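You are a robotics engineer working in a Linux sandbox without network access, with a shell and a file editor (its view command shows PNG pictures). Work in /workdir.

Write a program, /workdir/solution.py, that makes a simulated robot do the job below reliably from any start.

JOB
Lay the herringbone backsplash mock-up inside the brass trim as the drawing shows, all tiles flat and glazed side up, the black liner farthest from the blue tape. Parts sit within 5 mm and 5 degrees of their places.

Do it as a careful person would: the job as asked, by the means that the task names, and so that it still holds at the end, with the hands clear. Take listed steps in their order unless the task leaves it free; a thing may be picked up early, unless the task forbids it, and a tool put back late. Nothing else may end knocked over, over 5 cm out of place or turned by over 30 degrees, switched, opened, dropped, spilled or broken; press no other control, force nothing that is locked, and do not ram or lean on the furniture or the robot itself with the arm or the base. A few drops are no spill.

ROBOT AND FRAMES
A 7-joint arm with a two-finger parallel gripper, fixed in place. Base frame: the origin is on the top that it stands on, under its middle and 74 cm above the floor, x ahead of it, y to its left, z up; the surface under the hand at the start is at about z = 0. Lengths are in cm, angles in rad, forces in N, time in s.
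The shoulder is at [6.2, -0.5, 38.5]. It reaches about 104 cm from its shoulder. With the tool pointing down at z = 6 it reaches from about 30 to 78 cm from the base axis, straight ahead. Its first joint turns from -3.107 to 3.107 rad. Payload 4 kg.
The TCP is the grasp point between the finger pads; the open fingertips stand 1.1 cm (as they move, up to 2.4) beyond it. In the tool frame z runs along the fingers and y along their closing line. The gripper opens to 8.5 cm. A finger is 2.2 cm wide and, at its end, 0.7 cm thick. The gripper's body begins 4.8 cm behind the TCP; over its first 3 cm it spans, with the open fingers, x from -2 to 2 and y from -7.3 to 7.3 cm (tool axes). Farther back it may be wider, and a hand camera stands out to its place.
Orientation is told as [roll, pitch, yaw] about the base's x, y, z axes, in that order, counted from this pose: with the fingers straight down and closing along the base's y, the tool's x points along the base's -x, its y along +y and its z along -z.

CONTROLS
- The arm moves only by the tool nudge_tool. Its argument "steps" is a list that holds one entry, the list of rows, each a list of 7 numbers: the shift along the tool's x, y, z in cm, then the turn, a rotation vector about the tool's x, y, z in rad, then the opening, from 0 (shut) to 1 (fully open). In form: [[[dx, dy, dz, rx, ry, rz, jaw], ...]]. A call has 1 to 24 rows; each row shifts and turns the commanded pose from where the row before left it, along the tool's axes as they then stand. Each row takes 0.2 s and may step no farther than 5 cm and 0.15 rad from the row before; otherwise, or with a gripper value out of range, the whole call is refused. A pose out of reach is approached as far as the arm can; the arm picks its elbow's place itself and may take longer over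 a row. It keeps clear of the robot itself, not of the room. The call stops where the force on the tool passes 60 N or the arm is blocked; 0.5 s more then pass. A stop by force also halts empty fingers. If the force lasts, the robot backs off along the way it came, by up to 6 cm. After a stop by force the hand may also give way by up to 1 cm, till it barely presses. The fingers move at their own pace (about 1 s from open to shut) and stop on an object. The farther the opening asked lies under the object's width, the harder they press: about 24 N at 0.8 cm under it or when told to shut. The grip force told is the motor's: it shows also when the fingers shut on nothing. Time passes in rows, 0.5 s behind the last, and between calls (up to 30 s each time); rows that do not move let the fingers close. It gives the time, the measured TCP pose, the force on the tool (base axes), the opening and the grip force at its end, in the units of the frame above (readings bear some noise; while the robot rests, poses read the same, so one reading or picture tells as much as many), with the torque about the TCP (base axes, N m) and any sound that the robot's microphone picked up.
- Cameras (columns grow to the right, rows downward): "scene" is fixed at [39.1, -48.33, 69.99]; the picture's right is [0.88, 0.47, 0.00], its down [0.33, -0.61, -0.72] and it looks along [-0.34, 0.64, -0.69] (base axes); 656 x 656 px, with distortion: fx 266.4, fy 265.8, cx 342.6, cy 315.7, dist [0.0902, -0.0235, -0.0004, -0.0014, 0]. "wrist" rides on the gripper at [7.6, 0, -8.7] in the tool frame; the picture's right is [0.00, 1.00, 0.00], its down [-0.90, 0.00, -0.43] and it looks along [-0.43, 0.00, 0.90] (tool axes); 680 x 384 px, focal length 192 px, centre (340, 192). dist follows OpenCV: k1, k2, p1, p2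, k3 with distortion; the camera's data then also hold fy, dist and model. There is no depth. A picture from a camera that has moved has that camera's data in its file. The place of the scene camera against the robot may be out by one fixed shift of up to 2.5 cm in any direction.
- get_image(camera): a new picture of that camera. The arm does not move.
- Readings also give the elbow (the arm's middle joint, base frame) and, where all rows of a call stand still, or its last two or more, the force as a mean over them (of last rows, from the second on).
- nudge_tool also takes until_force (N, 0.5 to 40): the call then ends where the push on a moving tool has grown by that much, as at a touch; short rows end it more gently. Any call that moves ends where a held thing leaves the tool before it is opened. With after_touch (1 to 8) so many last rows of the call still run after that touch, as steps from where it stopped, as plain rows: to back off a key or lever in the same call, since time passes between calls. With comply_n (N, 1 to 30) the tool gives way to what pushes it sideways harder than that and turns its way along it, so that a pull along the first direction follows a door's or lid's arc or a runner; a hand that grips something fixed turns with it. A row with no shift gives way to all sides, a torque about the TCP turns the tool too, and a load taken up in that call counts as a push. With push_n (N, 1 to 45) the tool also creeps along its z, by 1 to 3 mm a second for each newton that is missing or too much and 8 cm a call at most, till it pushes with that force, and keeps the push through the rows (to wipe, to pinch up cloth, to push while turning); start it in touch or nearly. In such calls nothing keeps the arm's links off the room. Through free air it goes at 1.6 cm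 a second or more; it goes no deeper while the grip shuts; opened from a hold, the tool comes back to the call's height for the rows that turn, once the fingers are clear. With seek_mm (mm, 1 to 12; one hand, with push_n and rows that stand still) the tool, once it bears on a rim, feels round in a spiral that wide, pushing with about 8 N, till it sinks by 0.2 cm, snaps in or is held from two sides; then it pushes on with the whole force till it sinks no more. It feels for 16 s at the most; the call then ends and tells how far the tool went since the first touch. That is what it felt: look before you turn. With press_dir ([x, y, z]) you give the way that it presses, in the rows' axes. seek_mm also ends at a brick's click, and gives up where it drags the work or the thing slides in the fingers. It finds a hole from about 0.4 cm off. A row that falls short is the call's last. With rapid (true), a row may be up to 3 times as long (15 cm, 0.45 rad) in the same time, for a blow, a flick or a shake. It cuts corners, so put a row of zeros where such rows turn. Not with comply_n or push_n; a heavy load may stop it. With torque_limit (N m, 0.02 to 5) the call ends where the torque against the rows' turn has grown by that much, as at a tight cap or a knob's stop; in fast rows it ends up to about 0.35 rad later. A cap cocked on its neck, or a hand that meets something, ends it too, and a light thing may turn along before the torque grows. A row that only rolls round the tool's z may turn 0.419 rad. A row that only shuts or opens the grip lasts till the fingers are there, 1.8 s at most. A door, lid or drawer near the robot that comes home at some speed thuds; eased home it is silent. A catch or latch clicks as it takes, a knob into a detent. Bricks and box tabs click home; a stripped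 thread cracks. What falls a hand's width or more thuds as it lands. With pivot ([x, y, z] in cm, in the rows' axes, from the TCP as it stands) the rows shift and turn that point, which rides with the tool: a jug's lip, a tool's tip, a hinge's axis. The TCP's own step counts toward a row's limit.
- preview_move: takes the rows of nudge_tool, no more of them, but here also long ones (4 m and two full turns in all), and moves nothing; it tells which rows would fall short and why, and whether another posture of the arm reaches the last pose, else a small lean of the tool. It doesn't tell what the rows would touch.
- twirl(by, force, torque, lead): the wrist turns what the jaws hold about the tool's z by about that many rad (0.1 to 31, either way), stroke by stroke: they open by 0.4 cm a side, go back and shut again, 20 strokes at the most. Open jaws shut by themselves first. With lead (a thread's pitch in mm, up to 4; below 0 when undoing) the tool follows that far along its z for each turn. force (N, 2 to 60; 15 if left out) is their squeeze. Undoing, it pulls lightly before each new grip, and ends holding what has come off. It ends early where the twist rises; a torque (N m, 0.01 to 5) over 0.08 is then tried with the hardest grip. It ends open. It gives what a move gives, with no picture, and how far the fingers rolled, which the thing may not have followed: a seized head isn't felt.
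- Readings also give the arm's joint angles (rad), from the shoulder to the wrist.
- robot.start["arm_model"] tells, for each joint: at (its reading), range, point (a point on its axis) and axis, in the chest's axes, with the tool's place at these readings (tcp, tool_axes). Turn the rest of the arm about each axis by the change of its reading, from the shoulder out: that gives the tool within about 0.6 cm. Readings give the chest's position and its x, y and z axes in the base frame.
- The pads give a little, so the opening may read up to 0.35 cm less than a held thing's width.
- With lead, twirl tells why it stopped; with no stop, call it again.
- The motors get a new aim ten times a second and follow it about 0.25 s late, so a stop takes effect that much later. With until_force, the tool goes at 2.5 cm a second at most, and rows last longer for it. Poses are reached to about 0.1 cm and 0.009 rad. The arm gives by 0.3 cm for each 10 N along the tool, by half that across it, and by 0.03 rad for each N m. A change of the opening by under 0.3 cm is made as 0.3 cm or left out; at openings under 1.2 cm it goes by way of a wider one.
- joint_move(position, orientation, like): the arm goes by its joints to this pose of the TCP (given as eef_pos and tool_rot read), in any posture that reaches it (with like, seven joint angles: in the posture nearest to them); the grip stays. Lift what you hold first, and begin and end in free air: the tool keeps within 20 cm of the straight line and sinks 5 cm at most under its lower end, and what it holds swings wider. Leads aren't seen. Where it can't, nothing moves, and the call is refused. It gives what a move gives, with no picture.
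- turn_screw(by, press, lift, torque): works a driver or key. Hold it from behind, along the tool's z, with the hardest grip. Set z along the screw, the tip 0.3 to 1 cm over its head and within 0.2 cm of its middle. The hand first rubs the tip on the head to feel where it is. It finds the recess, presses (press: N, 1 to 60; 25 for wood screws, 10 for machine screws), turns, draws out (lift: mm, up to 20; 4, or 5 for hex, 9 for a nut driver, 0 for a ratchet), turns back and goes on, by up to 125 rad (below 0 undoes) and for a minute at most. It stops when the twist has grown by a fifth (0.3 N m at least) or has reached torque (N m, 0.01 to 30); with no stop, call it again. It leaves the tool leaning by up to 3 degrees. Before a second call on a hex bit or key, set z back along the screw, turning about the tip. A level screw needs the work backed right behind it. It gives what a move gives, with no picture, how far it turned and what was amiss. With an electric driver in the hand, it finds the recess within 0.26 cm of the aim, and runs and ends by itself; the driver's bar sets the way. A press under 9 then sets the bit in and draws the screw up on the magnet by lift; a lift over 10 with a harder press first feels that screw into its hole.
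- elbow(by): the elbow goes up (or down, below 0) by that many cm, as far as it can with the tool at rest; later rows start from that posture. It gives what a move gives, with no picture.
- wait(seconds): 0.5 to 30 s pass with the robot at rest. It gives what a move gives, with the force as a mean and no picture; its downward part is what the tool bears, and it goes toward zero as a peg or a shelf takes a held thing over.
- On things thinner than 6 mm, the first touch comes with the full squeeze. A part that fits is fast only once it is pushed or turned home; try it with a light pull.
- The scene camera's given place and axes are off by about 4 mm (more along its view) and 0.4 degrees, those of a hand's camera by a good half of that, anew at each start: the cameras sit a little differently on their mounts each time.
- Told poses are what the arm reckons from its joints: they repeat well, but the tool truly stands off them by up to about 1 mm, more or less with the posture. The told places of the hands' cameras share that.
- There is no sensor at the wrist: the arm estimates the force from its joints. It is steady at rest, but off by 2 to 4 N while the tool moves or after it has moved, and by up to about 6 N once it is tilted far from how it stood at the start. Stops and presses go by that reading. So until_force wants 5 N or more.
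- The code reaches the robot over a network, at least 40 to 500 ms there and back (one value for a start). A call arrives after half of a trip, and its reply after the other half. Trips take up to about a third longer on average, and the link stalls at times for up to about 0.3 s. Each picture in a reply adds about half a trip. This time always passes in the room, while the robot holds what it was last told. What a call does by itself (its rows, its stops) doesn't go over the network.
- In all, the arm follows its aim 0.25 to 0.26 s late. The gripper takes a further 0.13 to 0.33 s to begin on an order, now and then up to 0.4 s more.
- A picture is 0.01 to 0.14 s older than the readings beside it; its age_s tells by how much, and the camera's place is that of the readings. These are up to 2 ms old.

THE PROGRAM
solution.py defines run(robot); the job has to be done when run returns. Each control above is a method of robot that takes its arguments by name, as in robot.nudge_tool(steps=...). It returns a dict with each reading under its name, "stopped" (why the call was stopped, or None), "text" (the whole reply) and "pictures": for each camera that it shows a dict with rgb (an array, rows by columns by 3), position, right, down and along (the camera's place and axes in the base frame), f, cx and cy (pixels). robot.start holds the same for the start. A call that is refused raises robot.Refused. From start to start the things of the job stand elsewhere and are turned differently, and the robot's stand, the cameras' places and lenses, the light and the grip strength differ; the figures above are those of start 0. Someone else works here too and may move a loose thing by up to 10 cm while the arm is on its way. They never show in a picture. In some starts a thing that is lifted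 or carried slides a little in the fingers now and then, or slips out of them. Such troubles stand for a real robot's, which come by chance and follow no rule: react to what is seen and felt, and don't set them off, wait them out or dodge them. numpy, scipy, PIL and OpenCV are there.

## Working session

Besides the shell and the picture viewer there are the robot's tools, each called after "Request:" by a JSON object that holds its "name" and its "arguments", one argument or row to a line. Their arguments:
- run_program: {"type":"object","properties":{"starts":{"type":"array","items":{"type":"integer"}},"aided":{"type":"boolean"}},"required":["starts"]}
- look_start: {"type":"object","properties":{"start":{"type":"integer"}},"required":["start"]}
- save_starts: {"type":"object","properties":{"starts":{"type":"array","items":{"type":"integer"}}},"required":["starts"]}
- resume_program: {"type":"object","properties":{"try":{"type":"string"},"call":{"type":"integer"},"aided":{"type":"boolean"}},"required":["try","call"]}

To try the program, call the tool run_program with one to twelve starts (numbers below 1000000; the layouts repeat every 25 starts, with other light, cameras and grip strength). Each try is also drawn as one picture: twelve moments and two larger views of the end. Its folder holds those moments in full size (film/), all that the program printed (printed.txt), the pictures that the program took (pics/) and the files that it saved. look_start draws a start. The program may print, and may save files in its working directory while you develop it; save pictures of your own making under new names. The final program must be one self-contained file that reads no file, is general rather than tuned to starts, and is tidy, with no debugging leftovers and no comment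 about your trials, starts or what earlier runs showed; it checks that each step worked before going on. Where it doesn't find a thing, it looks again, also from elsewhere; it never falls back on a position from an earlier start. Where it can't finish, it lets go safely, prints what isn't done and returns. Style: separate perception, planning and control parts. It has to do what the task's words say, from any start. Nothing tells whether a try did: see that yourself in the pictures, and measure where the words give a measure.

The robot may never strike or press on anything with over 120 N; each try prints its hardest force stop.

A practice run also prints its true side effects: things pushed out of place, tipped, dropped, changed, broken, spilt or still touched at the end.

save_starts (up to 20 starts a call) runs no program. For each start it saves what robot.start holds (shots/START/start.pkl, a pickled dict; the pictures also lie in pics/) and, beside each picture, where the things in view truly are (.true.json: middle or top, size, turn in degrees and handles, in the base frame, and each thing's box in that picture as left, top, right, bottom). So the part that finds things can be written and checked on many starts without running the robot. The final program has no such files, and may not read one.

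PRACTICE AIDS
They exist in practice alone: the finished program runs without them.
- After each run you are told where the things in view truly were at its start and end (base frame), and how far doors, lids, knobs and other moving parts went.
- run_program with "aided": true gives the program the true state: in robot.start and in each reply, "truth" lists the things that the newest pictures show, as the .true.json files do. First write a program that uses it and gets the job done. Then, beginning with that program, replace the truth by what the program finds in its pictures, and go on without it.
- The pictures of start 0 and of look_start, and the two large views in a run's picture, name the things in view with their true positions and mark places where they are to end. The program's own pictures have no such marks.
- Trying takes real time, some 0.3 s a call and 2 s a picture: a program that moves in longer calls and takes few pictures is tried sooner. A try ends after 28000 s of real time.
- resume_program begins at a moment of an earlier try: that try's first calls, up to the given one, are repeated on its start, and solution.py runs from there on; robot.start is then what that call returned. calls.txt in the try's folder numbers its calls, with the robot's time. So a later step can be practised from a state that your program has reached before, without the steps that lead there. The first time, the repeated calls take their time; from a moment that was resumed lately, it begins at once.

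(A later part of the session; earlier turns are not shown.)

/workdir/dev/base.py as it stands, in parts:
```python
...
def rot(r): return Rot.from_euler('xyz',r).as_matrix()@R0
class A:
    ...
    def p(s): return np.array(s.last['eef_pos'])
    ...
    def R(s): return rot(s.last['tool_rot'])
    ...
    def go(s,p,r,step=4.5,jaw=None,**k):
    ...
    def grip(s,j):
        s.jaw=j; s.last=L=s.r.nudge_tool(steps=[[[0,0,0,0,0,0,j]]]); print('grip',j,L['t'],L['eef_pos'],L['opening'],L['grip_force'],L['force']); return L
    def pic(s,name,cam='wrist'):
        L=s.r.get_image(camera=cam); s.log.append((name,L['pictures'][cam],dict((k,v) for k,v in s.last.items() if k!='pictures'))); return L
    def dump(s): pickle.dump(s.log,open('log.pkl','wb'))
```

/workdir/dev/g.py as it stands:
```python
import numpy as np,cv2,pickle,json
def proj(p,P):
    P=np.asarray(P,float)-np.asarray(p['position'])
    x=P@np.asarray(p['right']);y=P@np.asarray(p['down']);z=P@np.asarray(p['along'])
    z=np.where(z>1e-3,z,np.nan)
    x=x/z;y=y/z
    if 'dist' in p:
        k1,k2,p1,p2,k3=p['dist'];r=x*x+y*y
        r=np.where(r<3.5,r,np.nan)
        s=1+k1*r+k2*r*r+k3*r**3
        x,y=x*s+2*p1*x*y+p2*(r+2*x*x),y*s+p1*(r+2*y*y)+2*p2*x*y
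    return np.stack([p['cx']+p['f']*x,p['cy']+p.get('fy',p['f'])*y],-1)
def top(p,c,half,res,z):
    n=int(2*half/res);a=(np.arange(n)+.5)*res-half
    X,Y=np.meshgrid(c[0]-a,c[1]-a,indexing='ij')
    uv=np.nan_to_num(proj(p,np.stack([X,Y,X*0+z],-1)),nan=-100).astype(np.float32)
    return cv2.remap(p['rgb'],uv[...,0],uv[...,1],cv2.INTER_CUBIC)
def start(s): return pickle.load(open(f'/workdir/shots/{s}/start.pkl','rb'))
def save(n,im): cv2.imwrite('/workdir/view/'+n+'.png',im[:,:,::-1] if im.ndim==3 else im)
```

View /workdir/view/a.png

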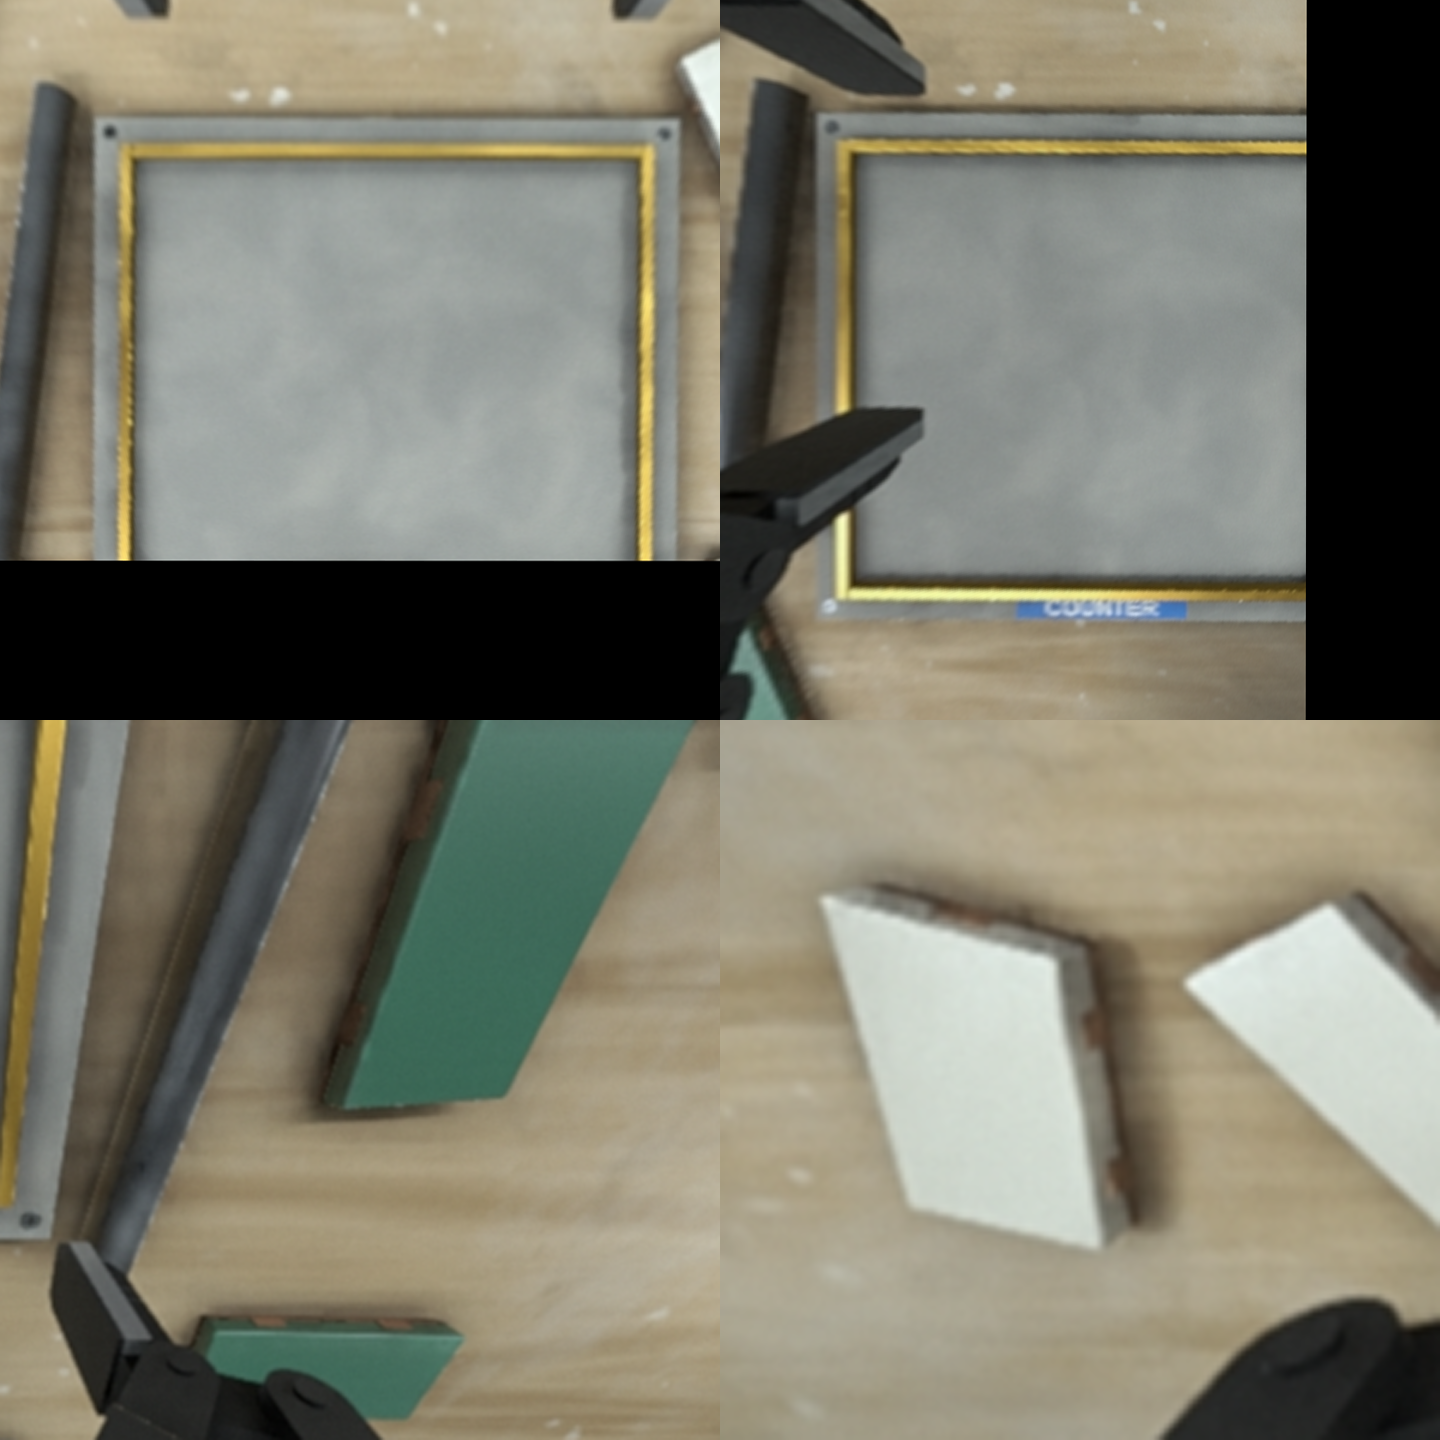

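```bash
cd /workdir/dev && python3 -c "
from g import *
from base import rot
out=[]
for s in (2,4,5,12,13,15):
    d=start(s);p=d['pictures']['scene'];R=rot(d['tool_rot']);t=np.array(d['eef_pos'])
    c=proj(p,t+R@[0,0,-10]); k=5
    M=np.array([[k,0,250-k*c[0]],[0,k,250-k*c[1]]]) if s!=5 else np.array([[3,0,250-3*c[0]],[0,3,250-3*c[1]]])
    im=cv2.warpAffine(p['rgb'],M,(500,500),flags=cv2.INTER_CUBIC); im=(255*(im/255.)**.6).astype(np.uint8)
    for q,col in (([0,0,0],(255,0,0)),([7.6,0,-8.7],(0,255,0)),([-7.6,0,-8.7],(0,0,255)),([0,7.6,-8.7],(255,255,0)),([0,-7.6,-8.7],(0,255,255)),([0,0,-15],(255,0,255))):
        u=M@np.r_[proj(p,t+R@q),1]; cv2.circle(im,tuple(int(x) for x in u),4,col,-1)
    out.append(im)
save('a',np.vstack([np.hstack(out[:3]),np.hstack(out[3:])]))
for s in range(0,25,3):
    d=start(s);p=d['pictures']['wrist'];R=rot(d['tool_rot']);t=np.array(d['eef_pos'])
    print(s,np.round(R.T@(p['position']-t),2),np.round(R.T@p['along'],4),np.round(R.T@p['right'],4),p['cx'],p['cy'])
"
```

```text
0 [ 7.51 -0.07 -8.78] [-4.319e-01 -2.000e-04  9.020e-01] [0.e+00 1.e+00 2.e-04] 340.0 192.0
3 [ 7.64 -0.05 -8.76] [-4.300e-01 -4.000e-04  9.029e-01] [0.0017 1.     0.0012] 340.0 192.0
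6 [ 7.6  -0.04 -8.79] [-0.4313 -0.0015  0.9022] [-3.0e-04  1.0e+00  1.6e-03] 340.0 192.0
9 [ 7.6   0.08 -8.82] [-0.4304  0.0019  0.9026] [ 0.0011  1.     -0.0016] 340.0 192.0
12 [ 7.66 -0.01 -8.84] [-0.4303 -0.0012  0.9027] [4.0e-04 1.0e+00 1.5e-03] 340.0 192.0
15 [ 7.66  0.02 -8.8 ] [-0.4315 -0.0011  0.9021] [0.     1.     0.0012] 340.0 192.0
18 [ 7.64 -0.02 -8.79] [-4.308e-01  5.000e-04  9.025e-01] [-0.001   1.     -0.0011] 340.0 192.0
21 [ 7.56 -0.06 -8.78] [-4.301e-01  3.000e-04  9.027e-01] [-1.e-04  1.e+00 -5.e-04] 340.0 192.0
24 [ 7.62  0.02 -8.77] [-4.294e-01 -4.000e-04  9.032e-01] [5.e-04 1.e+00 7.e-04] 340.0 192.0
```

View /workdir/view/a.png

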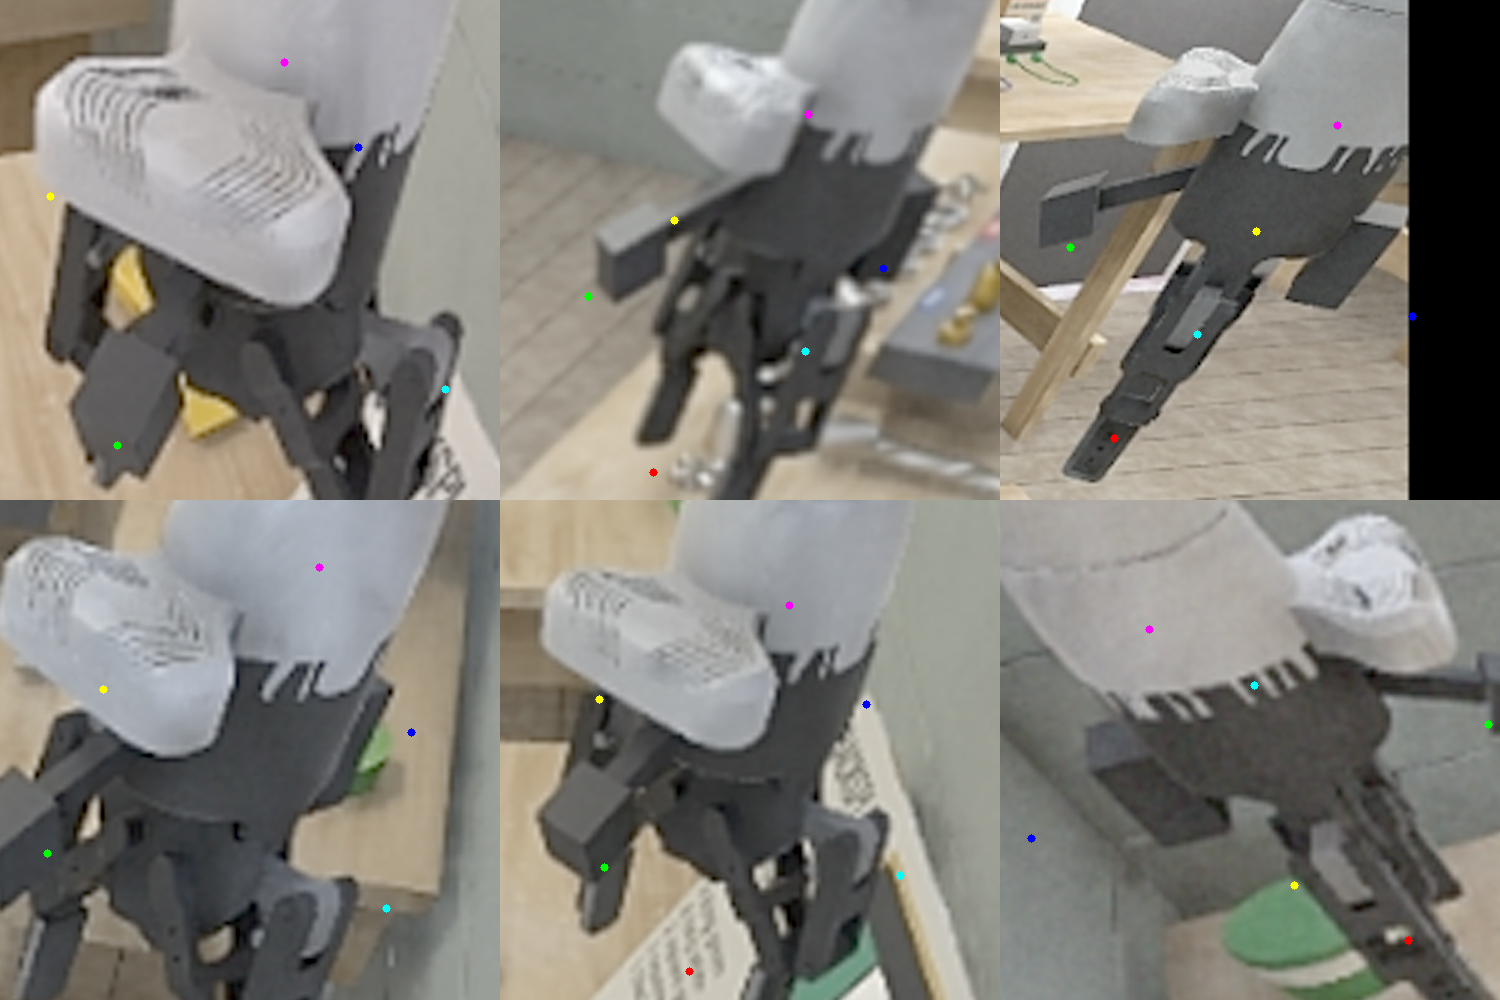

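Request:
{"name": "save_starts", "arguments": {
  "starts": [25,26,27,50,51,52]
}}

```text
shots/25: start.pkl, pics/000_scene.true.json, pics/000_wrist.true.json
shots/26: start.pkl, pics/000_scene.true.json, pics/000_wrist.true.json
shots/27: start.pkl, pics/000_scene.true.json, pics/000_wrist.true.json
shots/50: start.pkl, pics/000_scene.true.json, pics/000_wrist.true.json
shots/51: start.pkl, pics/000_scene.true.json, pics/000_wrist.true.json
shots/52: start.pkl, pics/000_scene.true.json, pics/000_wrist.true.json
```

```bash
cd /workdir/dev && python3 -c "
from g import *
from base import rot
for s in (0,25,50,1,26,51,2,27,52):
    d=start(s);T=json.load(open(f'../shots/{s}/pics/000_scene.true.json'))['things']
    print(s,d['eef_pos'],T[0]['centre'],T[0]['yaw'],T[12]['centre'],d['pictures']['scene']['position'],d['pictures']['scene']['f'])
L=pickle.load(open('../runs/004_start0/log.pkl','rb'))
for n,p,d in L:
    R=rot(d['tool_rot']);t=np.array(d['eef_pos'])
    print(n,np.round(R.T@(p['position']-t),2),np.round(R.T@p['along'],4),np.round(R.T@p['right'],4),d['eef_pos'],d['tool_rot'])
print(p['position'],p['right'])
"
cd ..; cat dev/base.py > solution.py; cat >> solution.py <<'E'
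def run(robot):
    a=A(robot); pi=np.pi
    a.go([40,22,30],[0,0,0])
    a.go([36,20,22],[0,0,1.5]); a.pic('v1')
    a.go([30,20,22],[0,0,3.1]); a.pic('v2'); print(a.last['joint angles'],a.last['elbow'])
    a.go([32,20,10],[0,0,3.1]); a.pic('v3')
    a.go([34,20,10],[0,0,4.6]); a.pic('v4'); print(a.last['joint angles'],a.last['elbow'])
    a.go([34,20,22],[0,0,4.6]); a.pic('v5')
    a.go([34,20,6],[0,0,3.1])
    for j in (1,.75,.6,.4,.2,0):
        a.grip(j); a.pic('j%.2f'%j)
        a.go([34,20,4.5],[0,0,3.1]); L=a.go([34,20,1.5],[0,0,3.1],step=.13,until_force=6)
        a.go([34,20,6],[0,0,3.1])
    a.grip(.78)
    for k,(src,yaw,dst,y2) in enumerate((([35.5,46.0],pi+np.radians(3),[38,30],pi),([26.3,53.5],pi-np.radians(2),[38,24.8],pi),([45.1,.2],pi+np.radians(25),[30.2,27.4],1.5*pi))):
        a.go([*src,7],[0,0,yaw],jaw=.78); a.pic('above%d'%k)
        a.go([*src,2.85],[0,0,yaw],step=2); a.go([*src,2.85],[0,0,yaw]);a.pic('down%d'%k)
        a.grip(0.4); a.pic('grip%d'%k)
        a.go([*src,7],[0,0,yaw],step=1); a.pic('lift%d'%k)
        a.go([*dst,7],[0,0,y2],step=3); a.pic('carry%d'%k);print(a.last['joint angles'],a.last['elbow'])
        a.go([*dst,5.7],[0,0,y2]); a.go([*dst,5.7],[0,0,y2]); a.go([*dst,5.7],[0,0,y2]); a.pic('hover%d'%k)
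        a.go([*dst,4.55],[0,0,y2],step=.2,until_force=6); a.pic('in%d'%k)
        a.grip(.7); a.pic('rel%d'%k)
        a.go([*dst,8],[0,0,y2]); a.pic('up%d'%k)
    a.dump()
E
```

```text
0 [54.2, 26.48, 26.02] [13.5, 39.8, 0.6] 23.0 [34.1, 39.0, 1.0] [ 39.1  -48.33  69.99] 266.4
25 [51.78, 16.55, 33.97] [13.5, 39.8, 0.6] 23.0 [34.1, 39.0, 1.0] [ 22.85 -63.29  70.01] 311.0
50 [26.83, 48.02, 28.67] [13.5, 39.8, 0.6] 23.0 [34.1, 39.0, 1.0] [ 21.76 -48.28  69.84] 281.6
1 [-3.54, 50.37, 32.32] [23.4, 46.4, 0.6] 11.0 [29.4, 39.7, 1.0] [ 39.43 -48.34  69.86] 275.6
26 [33.93, 30.66, 25.71] [23.4, 46.4, 0.6] 11.0 [29.4, 39.7, 1.0] [ 39.49 -48.18  53.98] 308.1
51 [1.27, 45.97, 34.42] [23.4, 46.4, 0.6] 11.0 [29.4, 39.7, 1.0] [ 39.2  -62.88  54.48] 259.1
2 [46.01, -32.27, 28.06] [32.8, 12.8, 0.6] 127.0 [32.9, -1.7, 1.0] [  5.69 -49.54  69.32] 258.8
27 [51.28, 18.02, 34.76] [32.8, 12.8, 0.6] 127.0 [32.9, -1.7, 1.0] [ 39.15 -48.45  53.86] 247.9
52 [50.74, -15.63, 33.51] [32.8, 12.8, 0.6] 127.0 [32.9, -1.7, 1.0] [ 21.64 -63.31  53.84] 260.9
a [ 7.49 -0.01 -8.79] [-0.4305 -0.0015  0.9026] [-0.      1.      0.0017] [44.94, 21.9, 29.99] [0.002, -0.002, 0.0]
b [ 7.51 -0.07 -8.85] [-4.313e-01 -7.000e-04  9.022e-01] [-1.e-04  1.e+00  7.e-04] [40.03, 20.04, 19.97] [0.0, 0.0, 0.0]
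draw [ 7.48 -0.12 -8.7 ] [-4.316e-01 -7.000e-04  9.021e-01] [8.0e-04 1.0e+00 1.2e-03] [36.66, 20.24, 23.55] [-0.009, -0.769, 0.007]
c [ 7.57 -0.04 -8.77] [-0.4341 -0.001   0.9008] [-3.e-04  1.e+00  1.e-03] [37.95, 19.94, 11.93] [0.002, 0.002, 0.0]
d [ 7.62 -0.02 -8.78] [-0.4297 -0.0031  0.903 ] [-0.0037  1.      0.0016] [38.01, 24.05, 12.08] [0.002, -0.002, 1.573]
e [ 7.53 -0.07 -8.79] [-4.334e-01  1.000e-04  9.013e-01] [1.2e-03 1.0e+00 5.0e-04] [44.08, 29.87, 5.95] [-0.007, 0.002, -0.01]
f [ 7.51 -0.08 -8.81] [-4.319e-01 -3.000e-04  9.019e-01] [-7.0000e-04  1.0001e+00  1.0000e-04] [44.08, 29.9, 5.94] [-0.007, 0.0, -0.007]
t [ 7.54 -0.05 -8.83] [-4.320e-01 -9.000e-04  9.019e-01] [-8.e-04  1.e+00  5.e-04] [34.99, 19.97, 3.64] [0.003, -0.002, 0.002]
t [ 7.52 -0.04 -8.77] [-0.4327 -0.0011  0.9015] [3.0e-04 1.0e+00 1.3e-03] [44.03, 19.91, 4.25] [0.0, 0.002, -0.007]
t [ 7.54 -0.06 -8.77] [-0.4326 -0.001   0.9016] [-1.e-04  1.e+00  1.e-03] [45.23, 20.05, 3.66] [0.0, 0.002, 0.002]
t [ 7.5  -0.05 -8.8 ] [-0.4327 -0.      0.9016] [-0.e+00  1.e+00  1.e-04] [49.01, 25.02, 2.38] [0.003, -0.009, -0.007]
[41.43 25.   11.11] [0.007  1.     0.0029]
```

Request:
{"name": "run_program", "arguments": {
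  "starts": [0]
}}

```text
start 0: the program ran to its end; ended at 247 s after 138 calls; force stops 0; side effects: none; picture: runs/006_start0/film.png
truly, at the start (base frame, cm): long tile middle [13.5, 39.8, 0.6], turned 23.0 degrees; long tile middle [26.3, 53.5, 0.6], turned -2.0 degrees; long tile middle [35.5, 46.0, 0.6], turned 3.0 degrees; long tile middle [52.5, 47.5, 0.6], turned -92.0 degrees; long tile middle [17.4, -0.2, 0.6], turned 5.0 degrees; long tile middle [25.7, -11.9, 0.6], turned -24.0 degrees; long tile middle [45.1, 0.2, 0.6], turned -155.0 degrees; long tile middle [44.9, -11.0, 0.6], turned -20.0 degrees; square tile middle [36.0, 65.9, 0.6], turned 114.0 degrees; square tile middle [16.6, 65.3, 0.6], turned 22.0 degrees; square tile middle [11.2, -21.7, 0.6], turned 67.0 degrees; square tile middle [23.6, -28.3, 0.6], turned 157.0 degrees; pencil liner middle [34.1, 39.0, 1.0], turned -7.0 degrees; tile drawing middle [66.6, 14.1, 13.3], turned -92.0 degrees
truly, at the end (base frame, cm): long tile middle [13.5, 39.8, 0.6], turned 23.0 degrees; long tile middle [26.3, 53.5, 0.6], turned -2.0 degrees; long tile middle [35.5, 46.0, 0.6], turned 3.0 degrees; long tile middle [52.5, 47.5, 0.6], turned -92.0 degrees; long tile middle [17.4, -0.2, 0.6], turned 5.0 degrees; long tile middle [25.7, -11.9, 0.6], turned -24.0 degrees; long tile middle [45.1, 0.2, 0.6], turned -155.0 degrees; long tile middle [44.9, -11.0, 0.6], turned -20.0 degrees; square tile middle [16.6, 65.3, 0.6], turned 22.0 degrees; square tile middle [11.2, -21.7, 0.6], turned 67.0 degrees; square tile middle [23.6, -28.3, 0.6], turned 157.0 degrees; pencil liner middle [34.1, 39.0, 1.0], turned -7.0 degrees; tile drawing middle [66.6, 14.1, 13.3],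 turned -92.0 degrees
 2.657] [0.5, -1.7, 0.6] 6.67 0.0 None []
go [26.3  53.5   2.85] -> 197.2 [26.14, 17.72, 10.07] [-0.037, 0.265, 2.657] [-1.3, -2.0, 0.2] 6.67 0.0 None []
go [26.3  53.5   2.85] -> 198.1 [26.06, 17.91, 10.1] [-0.037, 0.265, 2.657] [-0.5, -2.3, 0.4] 6.67 0.1 None []
grip 0.4 200.1 [26.05, 17.9, 10.09] 3.41 0.0 [0.0, -2.2, 0.6]
go [26.3 53.5  7. ] -> 202.3 [26.04, 18.1, 10.16] [-0.037, 0.265, 2.657] [-0.8, -2.1, 0.2] 3.41 0.1 None []
go [38.  24.8  7. ] -> 203.7 [26.04, 18.1, 10.16] [-0.037, 0.265, 2.657] [-0.8, -2.2, 0.1] 3.41 0.1 None []
[0.257, 1.721, -1.723, 2.505, 1.552, 2.051, 3.056] [46.71, 9.3, 32.8]
go [38.  24.8  5.7] -> 205.0 [26.04, 18.1, 10.16] [-0.037, 0.265, 2.657] [-0.8, -2.1, 0.2] 3.41 0.0 None []
go [38.  24.8  5.7] -> 206.0 [26.04, 18.1, 10.16] [-0.037, 0.265, 2.657] [-0.6, -2.1, 0.1] 3.41 0.0 None []
go [38.  24.8  5.7] -> 206.9 [26.04, 18.1, 10.16] [-0.037, 0.265, 2.657] [-0.7, -2.0, 0.4] 3.41 0.0 None []
go [38.   24.8   4.55] -> 212.3 [26.0, 18.07, 10.31] [-0.044, 0.271, 2.672] [-0.8, -2.2, 0.2] 3.41 0.1 None []
grip 0.7 214.2 [25.99, 18.07, 10.3] 6.0 0.1 [-0.6, -2.3, 0.4]
go [38.  24.8  8. ] -> 215.6 [25.99, 18.07, 10.3] [-0.044, 0.271, 2.672] [-0.7, -2.3, 0.3] 6.0 0.1 None []
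go [45.1  0.2  7. ] -> 217.4 [25.99, 18.07, 10.3] [-0.044, 0.271, 2.672] [-0.8, -2.3, 0.4] 6.67 0.0 None []
go [45.1   0.2   2.85] -> 218.7 [25.99, 18.07, 10.3] [-0.044, 0.271, 2.672] [-0.7, -2.2, 0.2] 6.67 0.1 None []
go [45.1   0.2   2.85] -> 219.7 [25.99, 18.07, 10.3] [-0.044, 0.271, 2.672] [-0.8, -2.2, 0.5] 6.67 0.0 None []
grip 0.4 221.6 [25.99, 18.07, 10.3] 3.41 0.0 [-0.7, -2.3, 0.3]
go [45.1  0.2  7. ] -> 223.9 [25.91, 17.61, 10.23] [-0.044, 0.27, 2.682] [0.5, -1.9, 0.6] 3.41 0.1 None []
go [30.2 27.4  7. ] -> 225.2 [25.82, 17.7, 10.24] [-0.044, 0.27, 2.69] [-0.1, -1.9, -0.4] 3.41 0.1 None []
[0.264, 1.714, -1.719, 2.536, 1.55, 2.046, 3.051] [46.6, 9.7, 33.09]
go [30.2 27.4  5.7] -> 226.6 [25.72, 17.87, 10.24] [-0.04, 0.276, 2.705] [0.4, -2.2, 0.4] 3.41 0.0 None []
go [30.2 27.4  5.7] -> 227.5 [25.63, 17.98, 10.21] [-0.04, 0.274, 2.714] [0.3, -2.6, 0.4] 3.41 0.0 None []
go [30.2 27.4  5.7] -> 228.5 [25.55, 18.11, 10.21] [-0.035, 0.283, 2.724] [0.4, -3.2, 0.3] 3.41 0.0 None []
go [30.2  27.4   4.55] -> 243.1 [24.72, 18.72, 10.63] [-0.019, 0.314, 2.806] [-0.1, -1.9, -0.4] 3.41 0.0 None []
grip 0.7 245.0 [24.73, 18.72, 10.64] 6.0 0.0 [-0.1, -1.7, -0.4]
go [30.2 27.4  8. ] -> 246.4 [24.67, 18.82, 10.63] [-0.019, 0.314, 2.815] [-0.2, -1.7, 0.1] 6.0 0.1 None []
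```

```bash
cd /workdir && cat > dev/base.py <<'E'
import numpy as np, cv2, pickle
from scipy.spatial.transform import Rotation as Rot
pi=np.pi
R0=np.diag([-1.,1,-1]); AX=np.array([6.,0])
def rot(r): return Rot.from_euler('xyz',r).as_matrix()@R0
def wrap(a): return (a+pi)%(2*pi)-pi
def frame(yaw,pitch=0): return rot([0,pitch,yaw+pi])   # yaw: direction of the camera side
def like(p,R):
    w=np.array(p)-30.95*R[:,2]; az=np.arctan2(w[1],w[0]-6); r=np.hypot(w[0]-6,w[1]); h=w[2]-38.5; d=np.hypot(r,h)
    j4=np.arccos(np.clip((d*d-2758.5)/2645.1,-1,1)); j2=np.arctan2(r,h)-np.arccos(np.clip((1770.7+d*d-987.8)/(84.16*d),-1,1))
    return [az,j2,0,j4,0,pi-j2-j4,wrap(np.arctan2(R[1,0],R[0,0])-az)]
class A:
    def __init__(s,robot): s.r=robot; s.last=robot.start; s.jaw=min(1,robot.start['opening']/8.5); s.log=[]
    @property
    def p(s): return np.array(s.last['eef_pos'])
    @property
    def R(s): return rot(s.last['tool_rot'])
    def rows(s,p,R,step=4.5,ang=.14,jaw=None):
        p0,Ra=s.p,s.R; w=Rot.from_matrix(Ra.T@R).as_rotvec(); d=np.array(p)-p0
        n=int(max(1,np.ceil(np.linalg.norm(d)/step),np.ceil(np.linalg.norm(w)/ang)))
        if jaw is not None: s.jaw=jaw
        return [[*map(float,(Ra@Rot.from_rotvec(w*i/n).as_matrix()).T@d/n),*map(float,w/n),s.jaw] for i in range(n)]
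    def show(s,tag):
        L=s.last; print(tag,'->',L['t'],L['eef_pos'],L['tool_rot'],'F',L['force'],L['opening'],L['grip_force'],L['joint angles'],round(L['elbow'][2]),(L['stopped'] or '')[:50])
    def go(s,p,yaw,pitch=0,step=4.5,jaw=None,**k):
        rows=s.rows(p,frame(yaw,pitch),step,jaw=jaw)
        for i in range(0,len(rows),24):
            s.last=s.r.nudge_tool(steps=[rows[i:i+24]],**k)
            if s.last['stopped']: break
        s.show('go %s %.3f'%(np.round(p,2),wrap(yaw+pi)))
        return s.last
    def jm(s,p,yaw,pitch=0):
        s.last=s.r.joint_move(position=list(map(float,p)),orientation=[0,pitch,float(wrap(yaw+pi))],like=list(map(float,like(p,frame(yaw,pitch))))); s.show('jm')
    def grip(s,j):
        s.jaw=j; s.last=L=s.r.nudge_tool(steps=[[[0,0,0,0,0,0,j]]]); s.show('grip %.2f'%j); return L
    def pic(s,name,cam='wrist'):
        L=s.r.get_image(camera=cam); s.log.append((name,L['pictures'][cam],dict((k,v) for k,v in s.last.items() if k!='pictures'))); return L
    def dump(s): pickle.dump(s.log,open('log.pkl','wb'))
E
cat dev/base.py > solution.py; cat >> solution.py <<'E'
def run(robot):
    a=A(robot)
    a.go([50,25,38],pi)
    a.jm([36,20,36],0.6); a.pic('v0')
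    a.go([30,20,22],0); a.pic('v1')
    a.go([33,17,22],1.57); a.pic('v2')
    a.go([32,20,10],0); a.pic('v3')
    a.go([34,20,10],-1.3); a.pic('v4')
    a.go([34,20,22],-1.3); a.pic('v5')
    a.go([34,20,6],0)
    for j in (1,.75,.6,.2,0):
        a.grip(j); a.pic('j%.2f'%j)
        a.go([34,20,4.5],0); L=a.go([34,20,1.5],0,step=.13,until_force=6)
        a.go([34,20,6],0)
    a.grip(.78)
    for k,(src,yaw,dst,y2) in enumerate((([35.5,46.0],np.radians(3),[36,29.8],0),([26.3,53.5],-np.radians(2),[36,24.6],0),([45.1,.2],np.radians(25),[28.2,27.2],.5*pi))):
        a.go([*src,7],yaw,jaw=.78); a.pic('above%d'%k)
        a.go([*src,2.85],yaw,step=2); a.go([*src,2.85],yaw);a.pic('down%d'%k)
        a.grip(0.4); a.pic('grip%d'%k)
        a.go([*src,7],yaw,step=1); a.pic('lift%d'%k)
        a.go([*dst,7],y2,step=3); a.pic('carry%d'%k)
        for i in range(4): a.go([*dst,5.7],y2); a.pic('hover%d%d'%(k,i))
        a.go([*dst,4.55],y2,step=.2,until_force=6); a.pic('in%d'%k)
        a.grip(.7); a.pic('rel%d'%k)
        a.go([*dst,8],y2); a.pic('up%d'%k)
    a.dump()
E
```

```text
(no output)
```

Request:
{"name": "run_program", "arguments": {
  "starts": [0]
}}

```text
start 0: the program ran to its end; ended at 136 s after 115 calls; force stops 0; side effects: none; picture: runs/007_start0/film.png
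truly, at the start (base frame, cm): long tile middle [13.5, 39.8, 0.6], turned 23.0 degrees; long tile middle [26.3, 53.5, 0.6], turned -2.0 degrees; long tile middle [35.5, 46.0, 0.6], turned 3.0 degrees; long tile middle [52.5, 47.5, 0.6], turned -92.0 degrees; long tile middle [17.4, -0.2, 0.6], turned 5.0 degrees; long tile middle [25.7, -11.9, 0.6], turned -24.0 degrees; long tile middle [45.1, 0.2, 0.6], turned -155.0 degrees; long tile middle [44.9, -11.0, 0.6], turned -20.0 degrees; square tile middle [36.0, 65.9, 0.6], turned 114.0 degrees; square tile middle [16.6, 65.3, 0.6], turned 22.0 degrees; square tile middle [11.2, -21.7, 0.6], turned 67.0 degrees; square tile middle [23.6, -28.3, 0.6], turned 157.0 degrees; pencil liner middle [34.1, 39.0, 1.0], turned -7.0 degrees; tile drawing middle [66.6, 14.1, 13.3], turned -92.0 degrees
truly, at the end (base frame, cm): long tile middle [13.5, 39.8, 0.6], turned 23.0 degrees; long tile middle [36.1, 24.6, 1.9], turned 0.0 degrees; long tile middle [36.0, 29.9, 1.9], turned 0.0 degrees; long tile middle [52.5, 47.5, 0.6], turned -92.0 degrees; long tile middle [17.4, -0.2, 0.6], turned 5.0 degrees; long tile middle [25.7, -11.9, 0.6], turned -24.0 degrees; long tile middle [28.1, 27.1, 1.9], turned -90.0 degrees; long tile middle [44.9, -11.0, 0.6], turned -20.0 degrees; square tile middle [36.0, 65.9, 0.6], turned 114.0 degrees; square tile middle [16.6, 65.3, 0.6], turned 22.0 degrees; square tile middle [11.2, -21.7, 0.6], turned 67.0 degrees; square tile middle [23.6, -28.3, 0.6], turned 157.0 degrees; pencil liner middle [34.1, 39.0, 1.0], turned -7.0 degrees; tile drawing middle [66.6, 14.1, 13.3], turned -92.0 degrees
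, 0.0, -3.138] F [0.2, -4.8, 0.2] 5.16 23.9 [0.749, 0.853, 0.091, 2.061, -0.298, 0.237, -0.394] 66 
grip 0.70 -> 110.1 [36.05, 24.68, 4.56] [-0.002, 0.0, 3.14] F [0.2, -4.7, 1.3] 6.0 0.0 [0.749, 0.853, 0.091, 2.061, -0.3, 0.237, -0.398] 66 
go [36.  24.6  8. ] -3.142 -> 111.5 [35.95, 24.56, 8.04] [-0.003, 0.0, 3.14] F [-0.1, -2.3, -0.7] 6.0 0.0 [0.771, 0.763, 0.126, 2.073, -0.286, 0.321, -0.41] 69 
go [45.1  0.2  7. ] -2.705 -> 113.8 [45.2, 0.12, 6.99] [-0.002, 0.002, -2.706] F [0.9, -1.2, 1.0] 6.67 0.0 [-0.04, 0.796, -0.054, 2.049, 0.124, 0.298, 0.321] 68 
go [45.1   0.2   2.85] -2.705 -> 115.5 [45.01, 0.24, 2.8] [0.002, 0.0, -2.707] F [0.3, -1.4, -0.9] 6.67 0.0 [-0.017, 0.902, -0.03, 2.047, 0.129, 0.194, 0.307] 65 
go [45.1   0.2   2.85] -2.705 -> 116.5 [45.17, 0.22, 2.94] [0.002, 0.002, -2.698] F [0.6, -1.9, -0.7] 6.67 0.1 [-0.021, 0.899, -0.033, 2.044, 0.134, 0.199, 0.312] 65 
grip 0.40 -> 118.4 [45.15, 0.23, 2.91] [0.002, 0.002, -2.698] F [0.5, -1.8, -0.7] 5.11 24.0 [-0.019, 0.899, -0.031, 2.044, 0.133, 0.197, 0.312] 65 
go [45.1  0.2  7. ] -2.705 -> 120.6 [45.16, 0.24, 6.96] [0.002, -0.007, -2.707] F [1.2, -3.3, -2.4] 5.11 24.0 [-0.026, 0.798, -0.045, 2.046, 0.124, 0.307, 0.309] 68 
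go [28.2 27.2  7. ] -1.571 -> 124.0 [28.1, 27.17, 7.11] [0.0, 0.001, -1.571] F [1.1, -1.1, -1.1] 5.11 23.8 [0.813, 0.768, -0.096, 2.187, 0.34, 0.199, 0.354] 69 
go [28.2 27.2  5.7] -1.571 -> 125.4 [28.19, 27.24, 5.67] [0.0, 0.001, -1.571] F [-1.0, -2.0, -0.1] 5.11 23.3 [0.827, 0.806, -0.077, 2.183, 0.347, 0.161, 0.347] 68 
go [28.2 27.2  5.7] -1.571 -> 126.7 [28.23, 27.16, 5.8] [0.002, 0.003, -1.571] F [-1.1, -2.0, -0.3] 5.11 23.5 [0.824, 0.805, -0.077, 2.185, 0.347, 0.161, 0.351] 68 
go [28.2 27.2  5.7] -1.571 -> 128.0 [28.2, 27.23, 5.62] [0.0, 0.001, -1.573] F [-1.3, -2.6, 0.1] 5.11 24.0 [0.827, 0.808, -0.075, 2.183, 0.347, 0.159, 0.347] 68 
go [28.2 27.2  5.7] -1.571 -> 129.3 [28.19, 27.23, 5.73] [0.002, 0.003, -1.571] F [-1.1, -2.1, 0.0] 5.11 23.7 [0.827, 0.806, -0.077, 2.183, 0.347, 0.161, 0.349] 68 
go [28.2  27.2   4.55] -1.571 -> 132.4 [28.19, 27.11, 4.54] [-0.002, -0.01, -1.571] F [-1.4, -2.1, 1.0] 5.11 23.4 [0.841, 0.84, -0.061, 2.173, 0.349, 0.147, 0.344] 67 
grip 0.70 -> 134.2 [28.18, 27.12, 4.43] [-0.002, -0.01, -1.572] F [-2.0, -1.7, 1.3] 6.0 0.0 [0.841, 0.843, -0.059, 2.173, 0.349, 0.145, 0.344] 67 
go [28.2 27.2  8. ] -1.571 -> 135.5 [28.22, 27.09, 8.08] [0.004, 0.004, -1.571] F [-1.3, -1.1, 0.6] 6.0 0.0 [0.799, 0.74, -0.11, 2.189, 0.34, 0.223, 0.356] 70
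```

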